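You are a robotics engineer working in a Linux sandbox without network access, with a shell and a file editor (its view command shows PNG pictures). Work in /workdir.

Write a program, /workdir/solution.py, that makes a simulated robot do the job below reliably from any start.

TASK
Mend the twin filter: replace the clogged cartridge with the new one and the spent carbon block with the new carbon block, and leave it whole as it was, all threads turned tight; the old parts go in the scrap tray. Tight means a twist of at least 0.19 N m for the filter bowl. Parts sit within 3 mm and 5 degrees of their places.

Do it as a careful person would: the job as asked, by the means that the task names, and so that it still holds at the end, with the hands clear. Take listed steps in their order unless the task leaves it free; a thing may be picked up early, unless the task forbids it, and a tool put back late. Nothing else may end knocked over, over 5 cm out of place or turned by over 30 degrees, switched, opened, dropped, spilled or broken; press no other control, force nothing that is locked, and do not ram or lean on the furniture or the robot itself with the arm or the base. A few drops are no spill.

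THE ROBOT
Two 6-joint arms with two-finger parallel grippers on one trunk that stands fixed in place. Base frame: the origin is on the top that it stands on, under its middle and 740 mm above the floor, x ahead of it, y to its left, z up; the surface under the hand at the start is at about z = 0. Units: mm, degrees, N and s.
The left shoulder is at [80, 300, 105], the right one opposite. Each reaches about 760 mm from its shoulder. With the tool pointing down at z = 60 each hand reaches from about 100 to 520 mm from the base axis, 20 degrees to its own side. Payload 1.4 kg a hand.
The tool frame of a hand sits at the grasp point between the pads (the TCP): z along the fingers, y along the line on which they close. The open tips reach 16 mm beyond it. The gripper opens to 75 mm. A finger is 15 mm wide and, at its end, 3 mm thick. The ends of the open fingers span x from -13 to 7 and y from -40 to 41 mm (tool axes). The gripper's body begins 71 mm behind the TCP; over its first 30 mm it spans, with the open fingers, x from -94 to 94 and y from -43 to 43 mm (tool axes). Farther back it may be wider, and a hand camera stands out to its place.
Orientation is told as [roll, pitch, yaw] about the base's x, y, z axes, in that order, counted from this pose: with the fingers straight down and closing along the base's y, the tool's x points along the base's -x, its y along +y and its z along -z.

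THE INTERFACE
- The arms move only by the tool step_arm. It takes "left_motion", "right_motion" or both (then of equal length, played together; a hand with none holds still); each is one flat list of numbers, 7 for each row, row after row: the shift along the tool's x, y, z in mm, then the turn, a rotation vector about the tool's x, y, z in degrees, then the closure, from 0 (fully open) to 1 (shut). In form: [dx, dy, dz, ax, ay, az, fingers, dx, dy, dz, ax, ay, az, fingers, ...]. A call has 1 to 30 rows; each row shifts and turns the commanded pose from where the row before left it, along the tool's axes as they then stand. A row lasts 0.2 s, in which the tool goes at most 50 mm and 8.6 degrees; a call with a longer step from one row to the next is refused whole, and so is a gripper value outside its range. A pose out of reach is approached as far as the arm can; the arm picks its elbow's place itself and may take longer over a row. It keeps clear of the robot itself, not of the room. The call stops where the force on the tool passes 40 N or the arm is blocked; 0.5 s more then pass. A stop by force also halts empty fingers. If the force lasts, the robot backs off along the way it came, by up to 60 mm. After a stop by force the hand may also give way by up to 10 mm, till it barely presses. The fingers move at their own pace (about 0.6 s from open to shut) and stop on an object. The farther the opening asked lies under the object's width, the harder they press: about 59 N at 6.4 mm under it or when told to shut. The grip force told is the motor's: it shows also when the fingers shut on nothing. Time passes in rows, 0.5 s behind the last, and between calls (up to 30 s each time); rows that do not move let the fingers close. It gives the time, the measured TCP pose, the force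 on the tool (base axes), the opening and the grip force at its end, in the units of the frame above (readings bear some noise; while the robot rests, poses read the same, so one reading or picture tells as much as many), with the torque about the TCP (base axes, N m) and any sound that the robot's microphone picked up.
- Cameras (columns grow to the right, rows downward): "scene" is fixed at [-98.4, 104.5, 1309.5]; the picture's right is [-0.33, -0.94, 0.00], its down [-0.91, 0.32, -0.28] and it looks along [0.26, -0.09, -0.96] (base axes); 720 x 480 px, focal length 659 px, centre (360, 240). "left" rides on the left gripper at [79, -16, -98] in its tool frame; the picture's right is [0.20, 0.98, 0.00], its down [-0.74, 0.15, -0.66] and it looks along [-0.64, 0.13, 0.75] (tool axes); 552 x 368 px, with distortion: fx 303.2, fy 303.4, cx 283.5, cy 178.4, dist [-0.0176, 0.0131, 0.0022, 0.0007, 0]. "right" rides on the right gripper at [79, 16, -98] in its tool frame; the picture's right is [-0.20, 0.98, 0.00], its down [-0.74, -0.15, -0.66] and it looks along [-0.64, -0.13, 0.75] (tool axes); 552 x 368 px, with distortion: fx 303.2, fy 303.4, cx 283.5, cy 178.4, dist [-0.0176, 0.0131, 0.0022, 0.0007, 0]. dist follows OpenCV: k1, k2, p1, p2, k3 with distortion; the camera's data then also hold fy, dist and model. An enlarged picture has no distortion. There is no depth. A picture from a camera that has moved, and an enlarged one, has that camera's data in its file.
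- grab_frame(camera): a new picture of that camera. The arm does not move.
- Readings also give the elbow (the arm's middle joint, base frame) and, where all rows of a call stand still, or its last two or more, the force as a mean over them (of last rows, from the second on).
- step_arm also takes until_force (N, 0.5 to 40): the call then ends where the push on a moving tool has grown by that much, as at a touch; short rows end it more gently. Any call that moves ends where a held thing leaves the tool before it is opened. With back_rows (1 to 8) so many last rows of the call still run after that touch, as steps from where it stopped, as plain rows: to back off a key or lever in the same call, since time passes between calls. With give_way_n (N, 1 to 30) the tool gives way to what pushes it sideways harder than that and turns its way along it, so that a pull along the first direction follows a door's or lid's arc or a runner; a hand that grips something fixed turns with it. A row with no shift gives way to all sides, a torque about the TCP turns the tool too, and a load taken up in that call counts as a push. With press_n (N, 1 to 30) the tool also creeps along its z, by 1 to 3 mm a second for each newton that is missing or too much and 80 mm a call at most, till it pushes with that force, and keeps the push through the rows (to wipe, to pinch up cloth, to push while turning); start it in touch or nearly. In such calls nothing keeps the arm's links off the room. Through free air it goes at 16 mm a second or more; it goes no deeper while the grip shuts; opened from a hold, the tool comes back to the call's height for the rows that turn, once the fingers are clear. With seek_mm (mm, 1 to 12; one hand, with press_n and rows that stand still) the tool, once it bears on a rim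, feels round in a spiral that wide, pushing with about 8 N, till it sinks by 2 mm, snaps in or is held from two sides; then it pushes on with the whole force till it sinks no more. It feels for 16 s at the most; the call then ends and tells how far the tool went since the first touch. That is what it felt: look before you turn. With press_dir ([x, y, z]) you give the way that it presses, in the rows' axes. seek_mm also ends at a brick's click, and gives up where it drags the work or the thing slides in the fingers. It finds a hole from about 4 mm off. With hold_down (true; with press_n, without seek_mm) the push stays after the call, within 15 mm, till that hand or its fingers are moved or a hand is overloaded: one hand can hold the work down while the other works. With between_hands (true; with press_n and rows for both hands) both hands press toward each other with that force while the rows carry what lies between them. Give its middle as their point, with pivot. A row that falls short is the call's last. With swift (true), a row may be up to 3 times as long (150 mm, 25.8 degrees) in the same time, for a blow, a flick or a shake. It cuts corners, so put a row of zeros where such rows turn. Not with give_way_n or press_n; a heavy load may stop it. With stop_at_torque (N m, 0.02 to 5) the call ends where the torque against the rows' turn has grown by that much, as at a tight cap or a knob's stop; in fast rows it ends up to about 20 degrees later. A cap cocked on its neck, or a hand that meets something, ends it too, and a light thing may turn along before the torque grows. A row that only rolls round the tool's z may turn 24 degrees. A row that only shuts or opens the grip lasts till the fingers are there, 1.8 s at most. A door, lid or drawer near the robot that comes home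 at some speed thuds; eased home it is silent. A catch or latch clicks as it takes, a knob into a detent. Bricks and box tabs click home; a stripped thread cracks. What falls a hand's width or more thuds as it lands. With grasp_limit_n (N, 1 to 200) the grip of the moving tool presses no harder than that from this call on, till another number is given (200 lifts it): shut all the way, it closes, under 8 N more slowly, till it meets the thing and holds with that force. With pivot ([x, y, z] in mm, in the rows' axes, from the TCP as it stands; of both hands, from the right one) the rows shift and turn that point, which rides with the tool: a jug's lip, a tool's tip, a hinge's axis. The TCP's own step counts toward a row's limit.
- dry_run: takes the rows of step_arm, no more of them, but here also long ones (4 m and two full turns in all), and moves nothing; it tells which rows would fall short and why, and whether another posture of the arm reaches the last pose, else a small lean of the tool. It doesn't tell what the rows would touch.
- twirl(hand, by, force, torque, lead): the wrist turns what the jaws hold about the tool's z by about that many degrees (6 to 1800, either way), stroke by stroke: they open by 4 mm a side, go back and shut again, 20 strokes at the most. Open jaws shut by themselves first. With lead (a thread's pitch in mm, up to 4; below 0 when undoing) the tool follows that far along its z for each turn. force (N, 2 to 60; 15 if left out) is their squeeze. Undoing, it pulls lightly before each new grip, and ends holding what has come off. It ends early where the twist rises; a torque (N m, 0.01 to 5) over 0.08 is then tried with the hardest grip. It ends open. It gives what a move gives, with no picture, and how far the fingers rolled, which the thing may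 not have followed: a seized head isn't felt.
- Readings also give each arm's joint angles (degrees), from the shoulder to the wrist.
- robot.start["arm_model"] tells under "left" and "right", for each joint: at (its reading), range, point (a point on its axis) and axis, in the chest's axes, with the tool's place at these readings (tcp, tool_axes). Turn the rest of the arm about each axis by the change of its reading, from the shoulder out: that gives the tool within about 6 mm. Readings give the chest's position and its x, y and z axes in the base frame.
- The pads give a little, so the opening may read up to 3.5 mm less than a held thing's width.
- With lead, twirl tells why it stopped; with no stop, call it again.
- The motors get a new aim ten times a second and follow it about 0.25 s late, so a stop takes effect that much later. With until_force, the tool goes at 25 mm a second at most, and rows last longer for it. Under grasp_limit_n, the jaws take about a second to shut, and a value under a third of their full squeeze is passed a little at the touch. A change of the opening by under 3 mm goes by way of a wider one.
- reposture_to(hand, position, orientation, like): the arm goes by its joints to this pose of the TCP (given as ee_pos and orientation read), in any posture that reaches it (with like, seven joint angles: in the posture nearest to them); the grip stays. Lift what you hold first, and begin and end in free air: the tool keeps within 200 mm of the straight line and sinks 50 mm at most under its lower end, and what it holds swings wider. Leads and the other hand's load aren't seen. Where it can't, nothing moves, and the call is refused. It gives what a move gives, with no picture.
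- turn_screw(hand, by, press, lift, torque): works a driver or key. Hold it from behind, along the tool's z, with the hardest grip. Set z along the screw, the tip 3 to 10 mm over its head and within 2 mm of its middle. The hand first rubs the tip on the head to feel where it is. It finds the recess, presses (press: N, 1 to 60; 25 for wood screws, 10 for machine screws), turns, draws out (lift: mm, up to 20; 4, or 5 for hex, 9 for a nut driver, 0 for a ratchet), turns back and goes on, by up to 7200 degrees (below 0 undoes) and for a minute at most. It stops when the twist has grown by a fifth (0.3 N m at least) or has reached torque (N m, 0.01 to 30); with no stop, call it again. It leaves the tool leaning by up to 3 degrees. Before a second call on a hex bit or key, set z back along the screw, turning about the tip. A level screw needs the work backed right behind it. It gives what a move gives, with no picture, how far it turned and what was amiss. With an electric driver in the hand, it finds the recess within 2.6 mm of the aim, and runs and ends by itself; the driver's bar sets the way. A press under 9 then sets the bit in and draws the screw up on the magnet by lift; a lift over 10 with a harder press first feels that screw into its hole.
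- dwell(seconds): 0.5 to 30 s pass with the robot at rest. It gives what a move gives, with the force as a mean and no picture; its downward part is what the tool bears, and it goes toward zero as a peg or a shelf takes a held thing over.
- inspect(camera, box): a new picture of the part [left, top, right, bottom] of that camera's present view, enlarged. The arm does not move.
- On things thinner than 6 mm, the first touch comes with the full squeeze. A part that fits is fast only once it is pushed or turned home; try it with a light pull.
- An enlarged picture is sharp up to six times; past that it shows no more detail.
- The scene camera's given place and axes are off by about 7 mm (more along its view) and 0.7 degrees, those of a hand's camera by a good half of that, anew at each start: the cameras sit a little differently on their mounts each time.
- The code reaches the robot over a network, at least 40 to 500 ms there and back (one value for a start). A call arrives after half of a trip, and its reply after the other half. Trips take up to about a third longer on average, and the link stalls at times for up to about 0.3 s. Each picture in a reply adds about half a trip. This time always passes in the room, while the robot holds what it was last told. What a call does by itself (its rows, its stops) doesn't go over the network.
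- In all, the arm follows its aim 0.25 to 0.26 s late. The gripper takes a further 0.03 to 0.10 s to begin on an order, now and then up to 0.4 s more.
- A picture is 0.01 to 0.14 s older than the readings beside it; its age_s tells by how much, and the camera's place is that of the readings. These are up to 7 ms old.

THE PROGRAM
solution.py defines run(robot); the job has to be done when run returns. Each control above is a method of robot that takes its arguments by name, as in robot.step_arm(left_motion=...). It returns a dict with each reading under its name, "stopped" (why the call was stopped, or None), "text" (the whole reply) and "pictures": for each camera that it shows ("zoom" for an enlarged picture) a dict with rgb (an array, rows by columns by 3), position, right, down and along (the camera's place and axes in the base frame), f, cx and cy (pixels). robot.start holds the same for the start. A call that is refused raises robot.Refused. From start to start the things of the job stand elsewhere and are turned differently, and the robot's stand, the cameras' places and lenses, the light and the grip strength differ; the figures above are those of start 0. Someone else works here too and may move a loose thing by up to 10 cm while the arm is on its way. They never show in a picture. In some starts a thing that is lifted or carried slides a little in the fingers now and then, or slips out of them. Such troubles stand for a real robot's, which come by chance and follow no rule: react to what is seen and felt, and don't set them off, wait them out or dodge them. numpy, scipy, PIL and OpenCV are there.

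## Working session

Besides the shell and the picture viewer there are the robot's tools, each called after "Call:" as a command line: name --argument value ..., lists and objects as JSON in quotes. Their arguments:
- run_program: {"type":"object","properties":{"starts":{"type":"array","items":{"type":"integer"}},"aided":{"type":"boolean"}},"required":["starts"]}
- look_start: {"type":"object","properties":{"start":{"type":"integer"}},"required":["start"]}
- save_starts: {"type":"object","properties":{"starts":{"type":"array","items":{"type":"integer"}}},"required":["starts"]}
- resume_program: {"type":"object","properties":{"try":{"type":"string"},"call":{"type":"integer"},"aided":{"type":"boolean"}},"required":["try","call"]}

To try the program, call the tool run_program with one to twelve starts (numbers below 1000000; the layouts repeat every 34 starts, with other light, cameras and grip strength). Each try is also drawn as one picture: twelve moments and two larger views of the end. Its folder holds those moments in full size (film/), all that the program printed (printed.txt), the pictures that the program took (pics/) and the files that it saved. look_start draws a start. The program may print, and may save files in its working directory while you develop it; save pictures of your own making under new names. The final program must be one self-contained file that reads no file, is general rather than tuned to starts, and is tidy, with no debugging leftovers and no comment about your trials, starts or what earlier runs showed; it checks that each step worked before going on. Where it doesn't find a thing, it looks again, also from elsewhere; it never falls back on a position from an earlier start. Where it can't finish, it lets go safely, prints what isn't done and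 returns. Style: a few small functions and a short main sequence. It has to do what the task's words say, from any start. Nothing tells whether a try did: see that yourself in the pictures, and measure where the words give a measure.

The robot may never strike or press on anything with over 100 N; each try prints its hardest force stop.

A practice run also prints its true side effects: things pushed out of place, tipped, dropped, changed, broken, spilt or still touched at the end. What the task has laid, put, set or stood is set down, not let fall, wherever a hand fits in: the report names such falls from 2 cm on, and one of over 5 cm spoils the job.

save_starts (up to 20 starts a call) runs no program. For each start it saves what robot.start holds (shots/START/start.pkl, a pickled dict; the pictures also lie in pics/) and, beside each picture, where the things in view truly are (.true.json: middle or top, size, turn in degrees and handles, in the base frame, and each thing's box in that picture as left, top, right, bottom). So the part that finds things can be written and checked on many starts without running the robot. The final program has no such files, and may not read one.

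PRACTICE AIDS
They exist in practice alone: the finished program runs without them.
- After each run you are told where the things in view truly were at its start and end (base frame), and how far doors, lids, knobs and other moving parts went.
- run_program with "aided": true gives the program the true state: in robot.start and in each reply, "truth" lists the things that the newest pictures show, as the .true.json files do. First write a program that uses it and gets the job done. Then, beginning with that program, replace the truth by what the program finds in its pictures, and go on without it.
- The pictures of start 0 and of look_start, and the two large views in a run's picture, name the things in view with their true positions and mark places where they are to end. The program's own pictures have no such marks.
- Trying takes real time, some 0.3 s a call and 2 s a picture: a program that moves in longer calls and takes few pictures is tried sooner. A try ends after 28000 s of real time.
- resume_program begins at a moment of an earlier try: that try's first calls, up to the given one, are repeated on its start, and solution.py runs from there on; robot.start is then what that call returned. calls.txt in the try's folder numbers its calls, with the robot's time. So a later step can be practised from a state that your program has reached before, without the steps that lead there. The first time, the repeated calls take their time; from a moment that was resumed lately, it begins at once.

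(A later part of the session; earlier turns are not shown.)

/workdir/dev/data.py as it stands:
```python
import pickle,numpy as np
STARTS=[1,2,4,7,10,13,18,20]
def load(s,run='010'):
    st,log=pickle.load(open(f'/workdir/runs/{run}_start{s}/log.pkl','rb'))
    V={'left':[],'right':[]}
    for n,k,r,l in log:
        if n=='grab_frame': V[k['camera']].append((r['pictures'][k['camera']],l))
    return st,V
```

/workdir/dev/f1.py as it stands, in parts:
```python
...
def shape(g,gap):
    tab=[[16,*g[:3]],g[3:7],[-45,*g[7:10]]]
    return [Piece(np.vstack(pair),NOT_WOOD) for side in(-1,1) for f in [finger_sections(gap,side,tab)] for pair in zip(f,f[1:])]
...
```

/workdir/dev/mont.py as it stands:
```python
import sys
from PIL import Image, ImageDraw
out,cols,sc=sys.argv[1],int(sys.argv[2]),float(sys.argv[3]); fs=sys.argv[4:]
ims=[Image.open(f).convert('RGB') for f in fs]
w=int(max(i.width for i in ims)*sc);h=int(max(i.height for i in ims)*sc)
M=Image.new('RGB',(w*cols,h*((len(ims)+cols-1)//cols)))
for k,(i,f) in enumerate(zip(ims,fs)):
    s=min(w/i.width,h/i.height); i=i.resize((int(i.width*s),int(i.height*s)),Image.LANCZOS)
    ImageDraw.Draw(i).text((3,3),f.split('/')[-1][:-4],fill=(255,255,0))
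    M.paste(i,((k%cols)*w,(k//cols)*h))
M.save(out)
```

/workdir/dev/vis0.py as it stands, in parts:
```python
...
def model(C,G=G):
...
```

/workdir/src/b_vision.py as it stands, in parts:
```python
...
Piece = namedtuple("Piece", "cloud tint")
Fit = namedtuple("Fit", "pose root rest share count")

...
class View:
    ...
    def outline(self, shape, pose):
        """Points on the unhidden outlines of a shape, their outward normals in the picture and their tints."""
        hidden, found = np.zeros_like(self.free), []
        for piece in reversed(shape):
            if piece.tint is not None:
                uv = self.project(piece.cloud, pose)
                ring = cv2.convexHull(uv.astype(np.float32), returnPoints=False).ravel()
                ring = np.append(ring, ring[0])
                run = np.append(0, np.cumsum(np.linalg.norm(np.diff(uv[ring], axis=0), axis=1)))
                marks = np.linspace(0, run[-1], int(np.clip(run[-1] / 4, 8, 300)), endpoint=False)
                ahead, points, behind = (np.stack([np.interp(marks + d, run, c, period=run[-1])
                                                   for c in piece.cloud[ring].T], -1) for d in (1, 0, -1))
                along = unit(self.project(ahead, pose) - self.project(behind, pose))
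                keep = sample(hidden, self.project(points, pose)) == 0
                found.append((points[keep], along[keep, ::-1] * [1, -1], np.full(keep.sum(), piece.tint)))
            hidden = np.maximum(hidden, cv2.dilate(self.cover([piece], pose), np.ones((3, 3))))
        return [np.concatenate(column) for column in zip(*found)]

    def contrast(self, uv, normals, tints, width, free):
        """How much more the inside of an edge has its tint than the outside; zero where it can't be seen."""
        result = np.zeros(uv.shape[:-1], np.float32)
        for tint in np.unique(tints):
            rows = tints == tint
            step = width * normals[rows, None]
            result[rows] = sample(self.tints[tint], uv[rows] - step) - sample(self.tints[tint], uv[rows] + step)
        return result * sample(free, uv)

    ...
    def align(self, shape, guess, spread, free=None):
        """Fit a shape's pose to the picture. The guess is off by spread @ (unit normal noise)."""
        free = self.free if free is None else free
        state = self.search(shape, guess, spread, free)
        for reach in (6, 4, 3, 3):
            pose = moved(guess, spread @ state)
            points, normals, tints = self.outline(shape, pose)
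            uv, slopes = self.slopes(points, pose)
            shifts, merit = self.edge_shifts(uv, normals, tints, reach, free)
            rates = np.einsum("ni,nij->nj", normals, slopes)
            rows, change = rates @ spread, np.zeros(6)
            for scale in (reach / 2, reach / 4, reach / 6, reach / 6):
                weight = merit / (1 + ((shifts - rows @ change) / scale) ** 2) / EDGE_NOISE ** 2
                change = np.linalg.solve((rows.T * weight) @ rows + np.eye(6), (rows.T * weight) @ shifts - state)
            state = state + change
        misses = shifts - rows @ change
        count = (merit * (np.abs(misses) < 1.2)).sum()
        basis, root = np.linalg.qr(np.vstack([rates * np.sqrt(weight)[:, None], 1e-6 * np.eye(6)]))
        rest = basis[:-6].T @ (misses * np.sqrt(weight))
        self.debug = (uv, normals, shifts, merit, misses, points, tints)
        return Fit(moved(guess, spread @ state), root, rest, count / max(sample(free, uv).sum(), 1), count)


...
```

View /workdir/t.png

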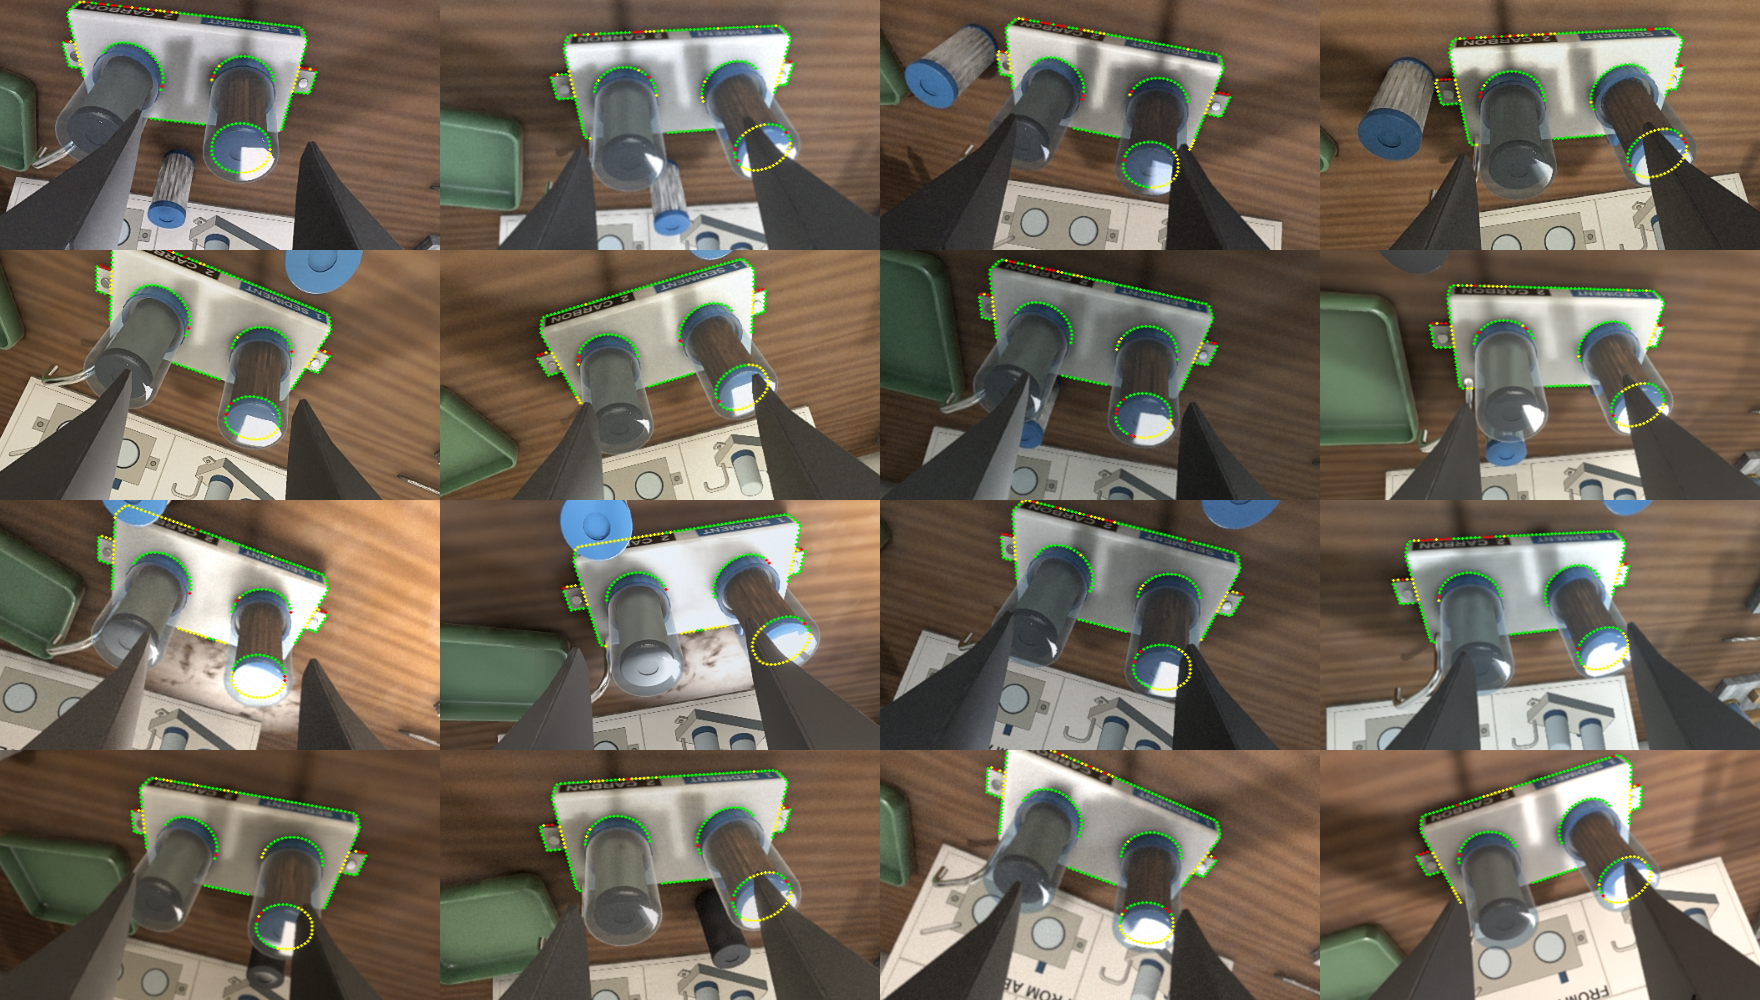

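View /workdir/m0.png

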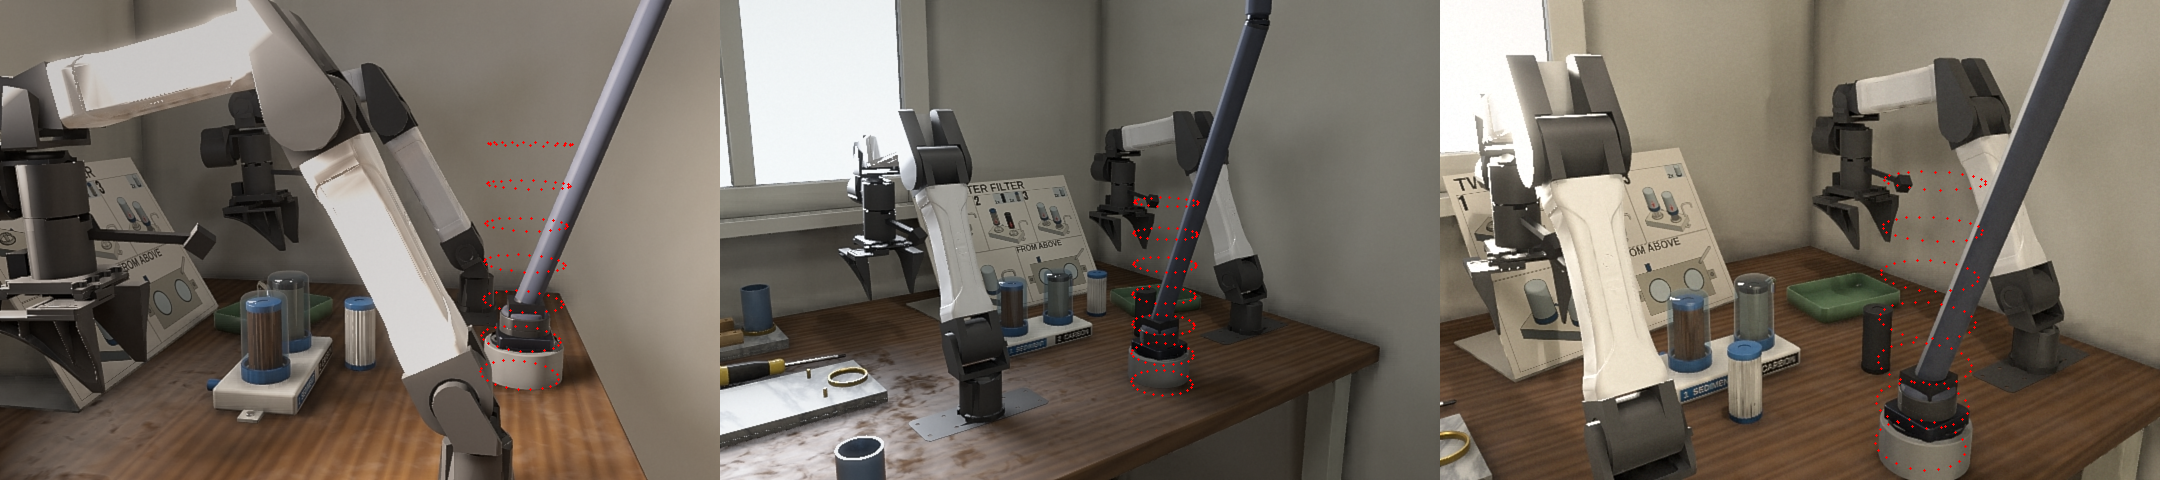

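```bash
cd /workdir; for r in 006 007 008 009; do ls runs/${r}_start0/pics/*left.png | xargs -n1 basename | tr '\n' ' '; echo; done; python dev/mont.py t.png 3 1 $(ls runs/006_start0/pics/*left.png | sed -n '1p;3p;6p;8p;10p;12p')
```

```text
032_left.png 035_left.png 037_left.png 039_left.png 041_left.png 045_left.png 047_left.png 050_left.png 053_left.png 056_left.png 058_left.png 060_left.png 063_left.png 065_left.png 067_left.png 071_left.png 
070_left.png 073_left.png 076_left.png 081_left.png 083_left.png 086_left.png 091_left.png 093_left.png 096_left.png 101_left.png 103_left.png 106_left.png 111_left.png 113_left.png 116_left.png 121_left.png 123_left.png 126_left.png 
043_left.png 047_left.png 049_left.png 054_left.png 056_left.png 061_left.png 063_left.png 068_left.png 070_left.png 075_left.png 077_left.png 081_left.png 084_left.png 088_left.png 090_left.png 095_left.png 100_left.png 103_left.png 106_left.png 109_left.png 112_left.png 
122_left.png 127_left.png 131_left.png 135_left.png 146_left.png 150_left.png 154_left.png 158_left.png 163_left.png 167_left.png 171_left.png 175_left.png 180_left.png 184_left.png 
```

View /workdir/t.png

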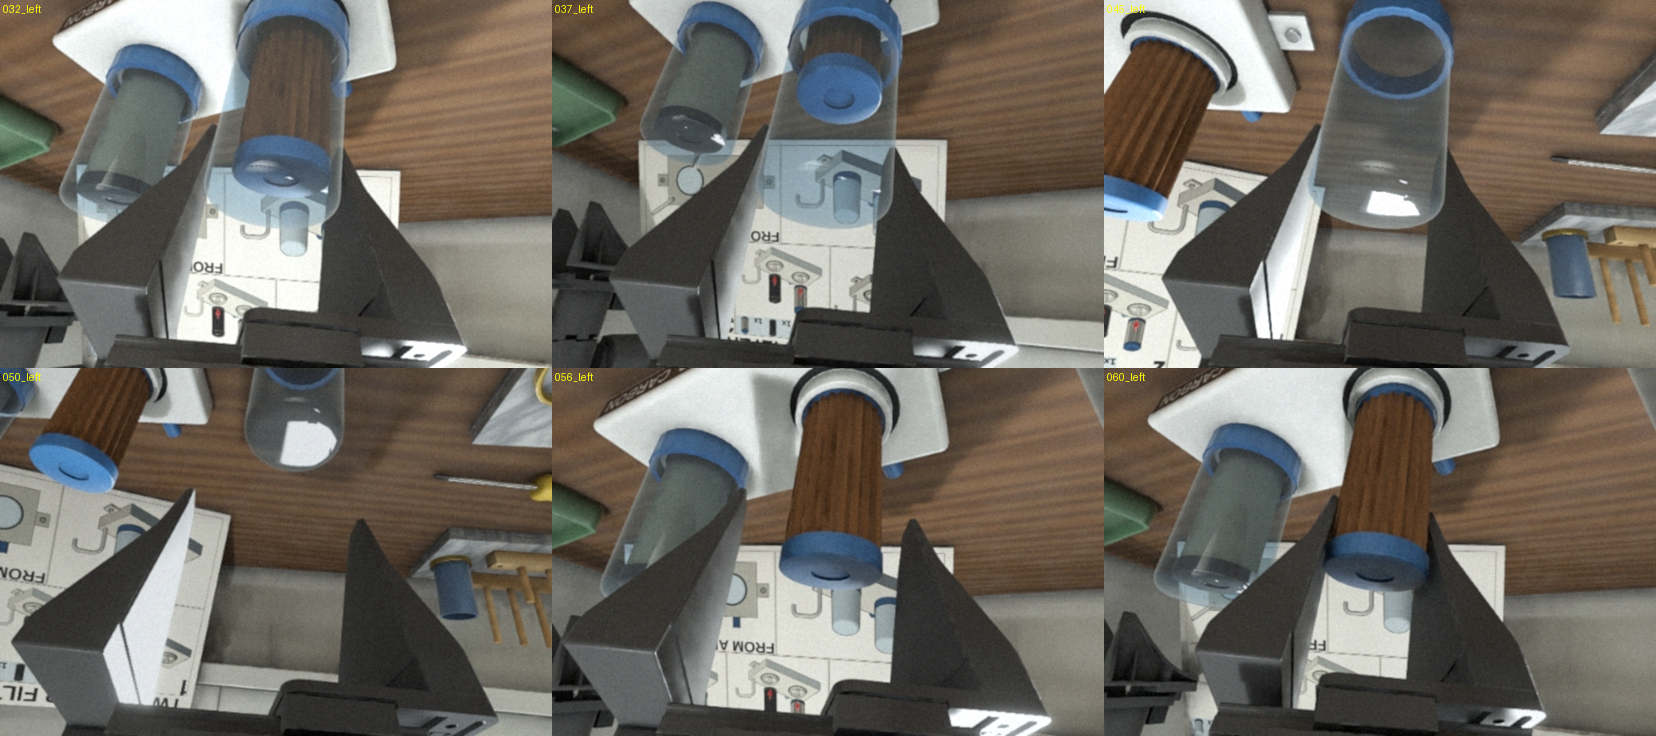

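```bash
cd /workdir; cat > src/a_geom.py <<'E'
"""Mend the twin filter: swap its cartridge and its carbon block and screw both bowls tight.

Each arm finds the filter with its hand camera and calibrates itself on it. From then on all places
are kept in the filter's frame: origin on the table under its middle, y toward the sediment bowl.
Units are mm, degrees, N and N m.
"""
from collections import namedtuple

import cv2
import numpy as np


class Trouble(Exception):
    """A step did not work."""


class Lost(Trouble):
    """A part is not where it was thought to be."""


# ---------------------------------------------------------------- geometry

Pose = namedtuple("Pose", "p R")
X, Y, Z = np.eye(3)
ORIGIN = Pose(np.zeros(3), np.eye(3))


def rot(vector):
    return cv2.Rodrigues(np.radians(np.asarray(vector, float)))[0]


def rotvec(matrix):
    return np.degrees(cv2.Rodrigues(matrix)[0].ravel())


def unit(v):
    return v / np.maximum(np.linalg.norm(v, axis=-1, keepdims=True), 1e-9)


def ramp(x, low, high):
    return np.clip((x - low) / (high - low), 0, 1)


def upright(point, yaw=0.0):
    return Pose(np.asarray(point, float), rot(yaw * Z))


def shifted(pose, by):
    return Pose(pose.p + by, pose.R)


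def compose(a, b):
    return Pose(a.p + a.R @ b.p, a.R @ b.R)


def relative(a, b):
    """Pose b as seen from pose a."""
    return Pose(a.R.T @ (b.p - a.p), a.R.T @ b.R)


def moved(pose, step):
    """The pose after a step along and about its own axes."""
    return compose(pose, Pose(step[:3], rot(step[3:])))


def step_between(a, b):
    """The step that moves pose a onto pose b."""
    between = relative(a, b)
    return np.concatenate([between.p, rotvec(between.R)])


def jacobian(function, x, step=0.01):
    base = function(x)
    return base, np.stack([(function(x + step * e) - base) / step for e in np.eye(len(x))], -1)


def tool_axes(roll, pitch, yaw):
    return rot(yaw * Z) @ rot(pitch * Y) @ rot(roll * X) @ np.diag([-1.0, 1.0, -1.0])


class Chain:
    """Kinematics of one arm."""

    JOINTS = [0, 1, 3, 4, 5, 6]

    def __init__(self, model, chest):
        self.rest = np.array(model["at"])[self.JOINTS]
        self.low, self.high = np.array(model["range"])[self.JOINTS].T
        self.points = np.array(model["point"])[self.JOINTS] + chest
        self.axes = unit(np.array(model["axis"])[self.JOINTS])
        self.tool = Pose(np.array(model["tcp"]) + chest, rot(rotvec(np.array(model["tool_axes"]).T)))

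    def links(self, q):
        """Tool pose, and the place and direction of each joint's axis."""
        link, points, axes = ORIGIN, [], []
        for point, axis, angle in zip(self.points, self.axes, q - self.rest):
            turn = rot(axis * angle)
            link = compose(link, Pose(point - turn @ point, turn))
            points.append(link.p + link.R @ point)
            axes.append(link.R @ axis)
        return compose(link, self.tool), np.array(points), np.array(axes)

    def forward(self, q):
        return self.links(q)[0]

    def inverse(self, pose, q):
        """Joint angles near q that give the pose, or None."""
        for _ in range(20):
            tool, points, axes = self.links(q)
            miss = np.concatenate([pose.p - tool.p, rotvec(pose.R @ tool.R.T)])
            if np.abs(miss).max() < 0.02:
                return q
            rates = np.vstack([np.radians(np.cross(axes, tool.p - points)).T, axes.T])
            step = np.linalg.lstsq(rates, miss, rcond=1e-4)[0]
            q = q + step * min(1, 30 / np.abs(step).max())
        return None
E
cat > src/b_shapes.py <<'E'


# ---------------------------------------------------------------- what things look like

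NOT_WOOD, WHITE, DARK, BLUE, GREEN, GLASS = range(6)

# A shape is a list of convex pieces; each hides the outlines of those before it.
Piece = namedtuple("Piece", "cloud tint")

# A pattern is a list of level regions that should (weight > 0) or should not have a tint.
Patch = namedtuple("Patch", "z tint region weight")

Kind = namedtuple("Kind", "shape pattern radius height")


def drum(radius, low, high):
    angles = np.linspace(0, 2 * np.pi, 48, endpoint=False)
    return np.array([[radius * np.cos(a), radius * np.sin(a), z] for z in (low, high) for a in angles])


def rounded_box(half_x, half_y, height, radius):
    ball = np.array([[np.cos(a) * np.cos(e), np.sin(a) * np.cos(e), np.sin(e)]
                     for a in np.radians(np.arange(0, 360, 22.5)) for e in np.radians(np.arange(-90, 91, 22.5))])
    corners = np.array([[x * (half_x - radius), y * (half_y - radius), z]
                        for x in (-1, 1) for y in (-1, 1) for z in (radius, height - radius)])
    return np.unique((corners[:, None] + radius * ball).reshape(-1, 3).round(3), axis=0)


def ring(inner, outer, centre=(0, 0)):
    return lambda x, y: (np.hypot(x - centre[0], y - centre[1]) >= inner) & (np.hypot(x - centre[0], y - centre[1]) <= outer)


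def border(half_x, half_y, inner, outer):
    return lambda x, y: (np.maximum(abs(x) - half_x, abs(y) - half_y) >= inner) & (np.maximum(abs(x) - half_x, abs(y) - half_y) <= outer)


def placed(shape, pose):
    return [Piece(piece.cloud @ pose.R.T + pose.p, piece.tint) for piece in shape]


# Cross-sections of a finger in the tool frame: z, front x, back x, thickness.
FINGER = [[16.7, 4.4, -7.4, 2.65], [-11.9, 6.3, -29, 6.2], [-44.3, 7.6, -47.9, 18.3], [-56, 8, -98, 25], [-72, 8, -100, 25]]


def fingers(gap, sections=len(FINGER)):
    corners = np.array([[[[x, side * (gap / 2 + y), z] for x in (front, back) for y in (0, thick)]
                         for z, front, back, thick in FINGER[:sections]] for side in (-1, 1)])
    return [Piece(np.vstack(pair), NOT_WOOD) for finger in corners for pair in zip(finger, finger[1:])]


SEDIMENT, CARBON = np.array([0, 52, 28.0]), np.array([0, -52, 28.0])
THREAD_PITCH, THREAD_DEPTH = 3.0, 6.5

BASE_SHAPE = [Piece(rounded_box(11.8, 122, 5.2, 0), NOT_WOOD), Piece(rounded_box(50.2, 100.2, 28.4, 5.3), NOT_WOOD)]
FILTER_PATTERN = [
    Patch(28, NOT_WOOD, border(50, 100, -99, -3), 1), Patch(28, WHITE, border(50, 100, -16, -4), 1),
    Patch(14, NOT_WOOD, border(50, 100, 8, 22), -1.5),
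    Patch(36, BLUE, ring(22, 30, SEDIMENT), 0.5), Patch(36, BLUE, ring(22, 30, CARBON), 0.5),
    Patch(120, BLUE, ring(0, 18, SEDIMENT), 0.5), Patch(120, BLUE, ring(0, 18, CARBON), -0.5),
    Patch(14, BLUE, ring(0, 7, (60, 60)), 0.2)]

FOOT_CAP, TOP_CAP = Piece(drum(21.1, 0, 6), BLUE), Piece(drum(21.1, 86, 92), BLUE)
CAP_PATTERN = [Patch(92, BLUE, ring(0, 17), 2), Patch(92, BLUE, ring(26, 34), -1)]
NEW_CARTRIDGE = Kind([FOOT_CAP, Piece(drum(20, 6, 86), NOT_WOOD), TOP_CAP],
                     CAP_PATTERN + [Patch(z, NOT_WOOD, ring(0, 16), 0.5) for z in (20, 60)], 21, 92)
OLD_CARTRIDGE = Kind([FOOT_CAP, Piece(drum(20, 6, 86), None), TOP_CAP], CAP_PATTERN, 21, 92)
BLOCK = Kind([Piece(drum(20.8, 0, 92), DARK)],
             [Patch(z, DARK, ring(0, 16), 1) for z in (10, 50, 92)] + [Patch(z, DARK, ring(27, 35), -1) for z in (10, 92)], 21, 92)
COLLAR = Piece(drum(29.4, 0, 16), BLUE)
GLASS_WALL = Piece(np.vstack([drum(27.5, 16, 97), drum(26, 97, 101), drum(22.5, 97, 102.5)]), GLASS)
BOWL = Kind([GLASS_WALL, COLLAR],
            [Patch(8, BLUE, ring(23, 30), 2), Patch(8, BLUE, ring(0, 12), -0.5), Patch(8, BLUE, ring(38, 46), -1)], 29.5, 102.5)
TRAY = Kind([Piece(np.vstack([rounded_box(85, 65, 30, 12)[:, :2] @ np.eye(2, 3) + z * Z for z in (3, 29)]), GREEN)],
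            [Patch(28, GREEN, border(85, 65, -99, -3), 1), Patch(28, GREEN, border(85, 65, 3, 15), -1)], 107, 30)

# Fixed obstacles as upright posts (x, y, radius, top): the spout in the filter's frame, the robot's feet in its own.
SPOUT = [(37, -91, 5, 105), (46, -106, 8, 112), (56, -122, 8, 112), (64, -135, 8, 108)]
ROBOT_FEET = [(0, 0, 50, 65), (0, 0, 38, 115), (-25, 0, 35, 220), (60, 300, 60, 160), (60, -300, 60, 160)]
E
cat > src/c_vision.py <<'E'


# ---------------------------------------------------------------- pictures

# A fitted pose; for a pose that lies a step away the misfit is root @ step - rest.
Fit = namedtuple("Fit", "pose root rest share count")


def sample(image, uv):
    flat = uv.astype(np.float32).reshape(len(uv), -1, 2)
    values = cv2.remap(image, flat[..., 0], flat[..., 1], cv2.INTER_LINEAR, borderMode=cv2.BORDER_CONSTANT)
    return values.reshape(uv.shape[:-1] + image.shape[2:])


def grown(mask, pixels):
    return cv2.dilate(mask, np.ones((2 * pixels + 1,) * 2))


def tint_maps(colour, grey_mask, free):
    """How much each pixel has each tint; the colour cast is taken from what is known to be grey."""
    log = np.log(colour)
    r, g, b = (log - np.median((log - log[..., 1:2])[grey_mask], axis=0)).transpose(2, 0, 1)
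    green = ramp(g - np.maximum(r, b), 0.05, 0.14)
    blue = ramp(b - r, 0.12, 0.40) * (1 - green)
    wood = ramp(r - b, 0.12, 0.36) * (1 - green)
    table = wood * free > 0.5
    neutral = 1 - green - blue - wood
    white = neutral * ramp(b - np.percentile(b[table] if table.any() else b, 35), 0.4, 0.9)
    return np.stack([1 - wood, white, neutral - 0.7 * white, blue, green, np.clip(3 * (b - r), -3, 1)]).astype(np.float32)


class View:
    """A picture of a hand camera. The poses that its methods take are in the camera's frame."""

    def __init__(self, picture, tool, gap, margin):
        self.focal = np.array([picture["f"], picture.get("fy", picture["f"])])
        self.centre = np.array([picture["cx"], picture["cy"]]) - 0.5
        self.dist = picture.get("dist", np.zeros(5))
        self.colour = cv2.GaussianBlur(picture["rgb"].astype(np.float32), (0, 0), 0.8) + 5
        hand = self.cover(fingers(gap), tool)
        self.inside = np.zeros_like(hand)
        self.inside[3:-75, 3:-3] = 1
        self.free = self.inside * (1 - grown(hand, margin))
        self.tints = tint_maps(self.colour, grown(1 - hand, 12) == 0, self.free)

    def project(self, points, pose):
        q = points @ pose.R.T + pose.p
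        x, y = np.moveaxis(q[..., :2] / np.maximum(q[..., 2:], 5), -1, 0)
        k1, k2, p1, p2, k3 = self.dist
        r = np.minimum(x * x + y * y, 2)
        gain = 1 + r * (k1 + r * (k2 + r * k3))
        bent = [x * gain + 2 * p1 * x * y + p2 * (r + 2 * x * x), y * gain + p1 * (r + 2 * y * y) + 2 * p2 * x * y]
        return np.clip(np.stack(bent, -1) * self.focal + self.centre, -9000, 9000)

    def cover(self, shape, pose):
        """Mask of the pixels that a shape takes up."""
        mask = np.zeros(self.colour.shape[:2], np.float32)
        for piece in shape:
            cv2.fillConvexPoly(mask, cv2.convexHull(self.project(piece.cloud, pose).round().astype(np.int32)), 1)
        return mask

    def outline(self, shape, pose):
        """Points on the unhidden outlines of a shape, their outward normals in the picture and their tints."""
        hidden, found = np.zeros_like(self.free), []
        for piece in reversed(shape):
            if piece.tint is not None:
                uv = self.project(piece.cloud, pose)
                hull = cv2.convexHull(uv.astype(np.float32), returnPoints=False).ravel()
                hull = np.append(hull, hull[0])
                run = np.append(0, np.cumsum(np.linalg.norm(np.diff(uv[hull], axis=0), axis=1) + 1e-6))
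                marks = np.linspace(0, run[-1], int(np.clip(run[-1] / 4, 8, 300)), endpoint=False)
                ahead, points, behind = (np.stack([np.interp((marks + d) % run[-1], run, c) for c in piece.cloud[hull].T], -1)
                                         for d in (1, 0, -1))
                along = unit(self.project(ahead, pose) - self.project(behind, pose))
                keep = sample(hidden, self.project(points, pose)) == 0
                found.append((points[keep], along[keep, ::-1] * [1, -1], np.full(keep.sum(), piece.tint)))
            hidden = np.maximum(hidden, grown(self.cover([piece], pose), 1))
        return [np.concatenate(column) for column in zip(*found)]

    def contrast(self, uv, normals, tints, width, free):
        """How much more the inside of an edge has its tint than the outside; zero where it can't be seen."""
        result = np.zeros(uv.shape[:-1], np.float32)
        for tint in np.unique(tints):
            rows = tints == tint
            step = width * normals[rows, None]
            result[rows] = sample(self.tints[tint], uv[rows] - step) - sample(self.tints[tint], uv[rows] + step)
        return np.clip(result, -1, 1) * sample(free, uv)

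    def slopes(self, points, pose):
        """The points' places in the picture, and their rates for a step of the shape."""
        return jacobian(lambda step: self.project(points, moved(pose, step)), np.zeros(6))

    def search(self, shape, pose, spread, free):
        """Coarse fit: sample ever closer round the poses whose outline best parts the colours."""
        points, normals, tints = self.outline(shape, pose)
        few = slice(None, None, len(points) // 120 + 1)
        uv, slopes = self.slopes(points[few], pose)
        mean, scatter, random = np.zeros(6), np.eye(6) * 1.5, np.random.default_rng(0)
        for width in (7, 5, 3.5, 2.5):
            trials = mean + random.standard_normal((1500, 6)) @ scatter.T
            places = uv[:, None] + (slopes @ spread @ trials.T).transpose(0, 2, 1)
            score = self.contrast(places, normals[few], tints[few], width, free).sum(0) - 0.3 * (trials ** 2).sum(1)
            best = trials[np.argsort(score)[-30:]]
            mean, scatter = best[-5:].mean(0), np.linalg.cholesky(1.5 * np.cov(best.T) + 1e-6 * np.eye(6))
        return mean

    def edge_shifts(self, uv, normals, tints, reach, free):
        """Distance from each outline point to the nearest edge of its tint, and how clear that edge is."""
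        steps = np.arange(-reach, reach + 0.1, 0.25)
        lines, across = uv[:, None] + steps[:, None] * normals[:, None], normals[:, None]
        sharp = np.linalg.norm(sample(self.colour, lines - across) - sample(self.colour, lines + across), axis=2)
        peak = np.zeros(sharp.shape, bool)
        peak[:, 1:-1] = (sharp[:, 1:-1] >= sharp[:, :-2]) & (sharp[:, 1:-1] > sharp[:, 2:])
        merit = peak * ramp(self.contrast(lines, normals, tints, 2, free), 0.1, 0.5) * ramp(sharp, 4, 16)
        best = (merit * np.sqrt(sharp) * (1 - 0.5 * (steps / reach) ** 2)).argmax(1)
        return steps[best], merit[np.arange(len(uv)), best]

    def align(self, shape, guess, spread, free):
        """Fit a shape's pose to the picture. The guess is off by a step of spread @ (unit normal noise)."""
        state = self.search(shape, guess, spread, free)
        for reach in (6, 4, 3, 3):
            pose = moved(guess, spread @ state)
            points, normals, tints = self.outline(shape, pose)
            uv, slopes = self.slopes(points, pose)
            shifts, merit = self.edge_shifts(uv, normals, tints, reach, free)
            rates = np.einsum("ni,nij->nj", normals, slopes)
            rows, change = rates @ spread, np.zeros(6)
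            for scale in (reach / 2, reach / 4, reach / 6, reach / 6):
                weight = merit / (1 + ((shifts - rows @ change) / scale) ** 2)
                change = np.linalg.solve((rows.T * weight) @ rows + np.eye(6), (rows.T * weight) @ shifts - state)
            state = state + change
        misses = shifts - rows @ change
        count = (merit * (np.abs(misses) < 1.2)).sum()
        basis, root = np.linalg.qr(np.vstack([rates * np.sqrt(weight)[:, None], 1e-6 * np.eye(6)]))
        self.debug = (uv, normals, shifts, merit, misses, points, tints)  # DEV
        return Fit(moved(guess, spread @ state), root, basis[:-6].T @ (misses * np.sqrt(weight)),
                   count / max(sample(free, uv).sum(), 1), count)


class TableMap:
    """What several views show on level planes over the table, on a grid in the robot's frame."""

    CELL = 4
    GRID = np.stack(np.meshgrid(np.arange(-20, 640, CELL), np.arange(-540, 540, CELL), [0.0], indexing="ij"), -1)[:, :, 0]

    def __init__(self, views, stand):
        self.views, self.stand, self.layers = views, stand, {}
        self.points = self.GRID @ stand.R.T + stand.p

    def readings(self, z, tint):
        """For each view: where the plane is in sight, and its tint there."""
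        for view in self.views:
            uv = view.project(self.points * [1, 1, 0] + z * Z, relative(view.camera(), ORIGIN))
            yield sample(view.free, uv), sample(view.tints[tint], uv)

    def layer(self, z, tint):
        if (z, tint) not in self.layers:
            seen, value = np.array(list(self.readings(z, tint))).transpose(1, 0, 2, 3)
            self.layers[z, tint] = (seen * (2 * value - 1)).sum(0) / (seen.sum(0) + 0.2)
        return self.layers[z, tint]

    def bare_room(self):
        """Distance from each cell to the nearest one in which no view has shown bare table."""
        bare = np.max([cv2.blur(seen * (1 - value), (3, 3)) for seen, value in self.readings(0, NOT_WOOD)], axis=0) > 0.5
        return cv2.distanceTransform(np.pad(bare, 1).astype(np.uint8), cv2.DIST_L2, 5)[1:-1, 1:-1] * self.CELL

    def matches(self, pattern, yaws=(0,), allowed=True, count=3):
        """The best places for a pattern, as (score up to 1, pose)."""
        offsets = np.stack(np.meshgrid(*[np.arange(-140, 141, self.CELL)] * 2, [0.0], indexing="ij"), -1)[:, :, 0]
        scores = np.zeros((len(yaws),) + self.GRID.shape[:2], np.float32)
        for score, yaw in zip(scores, yaws):
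            local = offsets @ rot(yaw * Z)
            for patch in pattern:
                kernel = patch.region(local[..., 0], local[..., 1]).astype(np.float32)
                layer = self.layer(patch.z, patch.tint)
                score += patch.weight * cv2.filter2D(layer, -1, kernel / kernel.sum(), borderType=cv2.BORDER_CONSTANT)
        scores = scores * allowed / sum(abs(patch.weight) for patch in pattern)
        found = []
        for _ in range(count):
            k, i, j = np.unravel_index(scores.argmax(), scores.shape)
            yaw = yaws[k] + rotvec(self.stand.R)[2]
            found.append((float(scores[k, i, j]), upright(self.points[i, j] * [1, 1, 0], yaw)))
            scores[:, max(i - 7, 0):i + 8, max(j - 7, 0):j + 8] = -1
        return found
E
cat > dev/t1.py <<'E'
import sys,time; sys.path[:0]=['/workdir/dev']
exec(''.join(open('/workdir/src/'+f).read() for f in('a_geom.py','b_shapes.py','c_vision.py')))
from data import *
np.set_printoptions(precision=1,suppress=True,linewidth=200)
for s in STARTS:
    st,V=load(s); O=np.array([t['centre'] for t in st['truth'] if t['name']=='filter bowl']).mean(0)
    for h,i in(('left',0),('right',1),('right',0)):
        pic,l=V[h][i]
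        tool=Pose(np.array(l[h+'_ee_pos']),tool_axes(*l[h+'_orientation']))
        cam=Pose(np.array(pic['position']),rot(rotvec(np.array([pic['right'],pic['down'],pic['along']]).T)))
        v=View(pic,relative(cam,tool),75,12); v.camera=lambda:cam
        t=time.time(); m=TableMap([v],ORIGIN); R=m.matches(FILTER_PATTERN,range(0,360,6),count=2)
        yaw=rotvec(R[0][1].R)[2]; flip=m.matches(FILTER_PATTERN,[yaw+180],count=1)[0][0]
        print(s,h,i,[(round(a,2),(p.p-O)[:2],round(rotvec(p.R)[2])) for a,p in R],'flip %.2f'%flip,'%.1fs'%(time.time()-t))
E
OMP_NUM_THREADS=1 python dev/t1.py | sed 's/array//g'
```

```text
1 left 0 [(0.39, ([ 12., -32.]), 0), (0.22, ([16.,  4.]), 174)] flip 0.27 0.9s
1 right 1 [(0.31, ([ 4., 20.]), 0), (0.17, ([  4., -12.]), 0)] flip 0.15 0.9s
1 right 0 [(0.19, ([ 296., -200.]), 84), (0.16, ([4., 4.]), 6)] flip 0.16 0.9s
2 left 0 [(0.43, ([4., 4.]), 0), (0.23, ([  4., -48.]), 180)] flip 0.23 0.9s
2 right 1 [(0.35, ([16., 12.]), 0), (0.2, ([  4., -80.]), 168)] flip 0.17 0.9s
2 right 0 [(0.22, ([  8., -52.]), 6), (0.18, ([ 12., -84.]), 6)] flip 0.13 0.9s
4 left 0 [(0.29, ([  8., -20.]), 0), (0.23, ([244.,  80.]), -12)] flip 0.14 0.9s
4 right 1 [(0.28, ([-4., -8.]), 0), (0.16, ([ 0., 48.]), -12)] flip 0.12 0.9s
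4 right 0 [(0.13, ([ 180., -536.]), -90), (0.13, ([ 48., -68.]), 78)] flip 0.12 0.9s
7 left 0 [(0.49, ([  4., -10.]), 0), (0.27, ([-48.,  38.]), -84)] flip 0.21 0.9s
7 right 1 [(0.24, ([ 8., -2.]), -6), (0.14, ([300., -22.]), -84)] flip 0.08 0.9s
7 right 0 [(0.2, ([ 280., -558.]), -96), (0.19, ([ 336., -562.]), -96)] flip 0.13 0.9s
10 left 0 [(0.41, ([10., -6.]), 0), (0.27, ([54., 54.]), 96)] flip 0.17 0.9s
10 right 1 [(0.2, ([18., 18.]), 0), (0.15, ([ 18., -14.]), -6)] flip 0.09 0.9s
10 right 0 [(0.19, ([ 226., -566.]), -90), (0.17, ([ 302., -562.]), -90)] flip 0.11 0.9s
13 left 0 [(0.51, ([-4., -2.]), 0), (0.23, ([-52.,  42.]), -84)] flip 0.20 0.9s
13 right 1 [(0.32, ([ -8., -14.]), 0), (0.2, ([ -8., -46.]), 0)] flip 0.17 0.9s
13 right 0 [(0.19, ([ 228., -206.]), 90), (0.16, ([ 316., -566.]), -162)] flip 0.16 0.9s
18 left 0 [(0.42, ([-4., 16.]), 0), (0.2, ([ -4., -36.]), -174)] flip 0.20 0.9s
18 right 1 [(0.3, ([ 4., 12.]), 0), (0.17, ([ 4., 44.]), 0)] flip 0.14 0.9s
18 right 0 [(0.16, ([-4.,  4.]), 6), (0.16, ([ 312., -204.]), 90)] flip 0.15 0.9s
20 left 0 [(0.31, ([ -4., -10.]), 0), (0.17, ([  0., -82.]), -174)] flip 0.16 0.9s
20 right 1 [(0.24, ([0., 2.]), 0), (0.17, ([ 192., -110.]), -90)] flip 0.10 0.9s
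20 right 0 [(0.15, ([ 252., -546.]), -90), (0.14, ([ 220., -586.]), -168)] flip 0.07 0.9s
```

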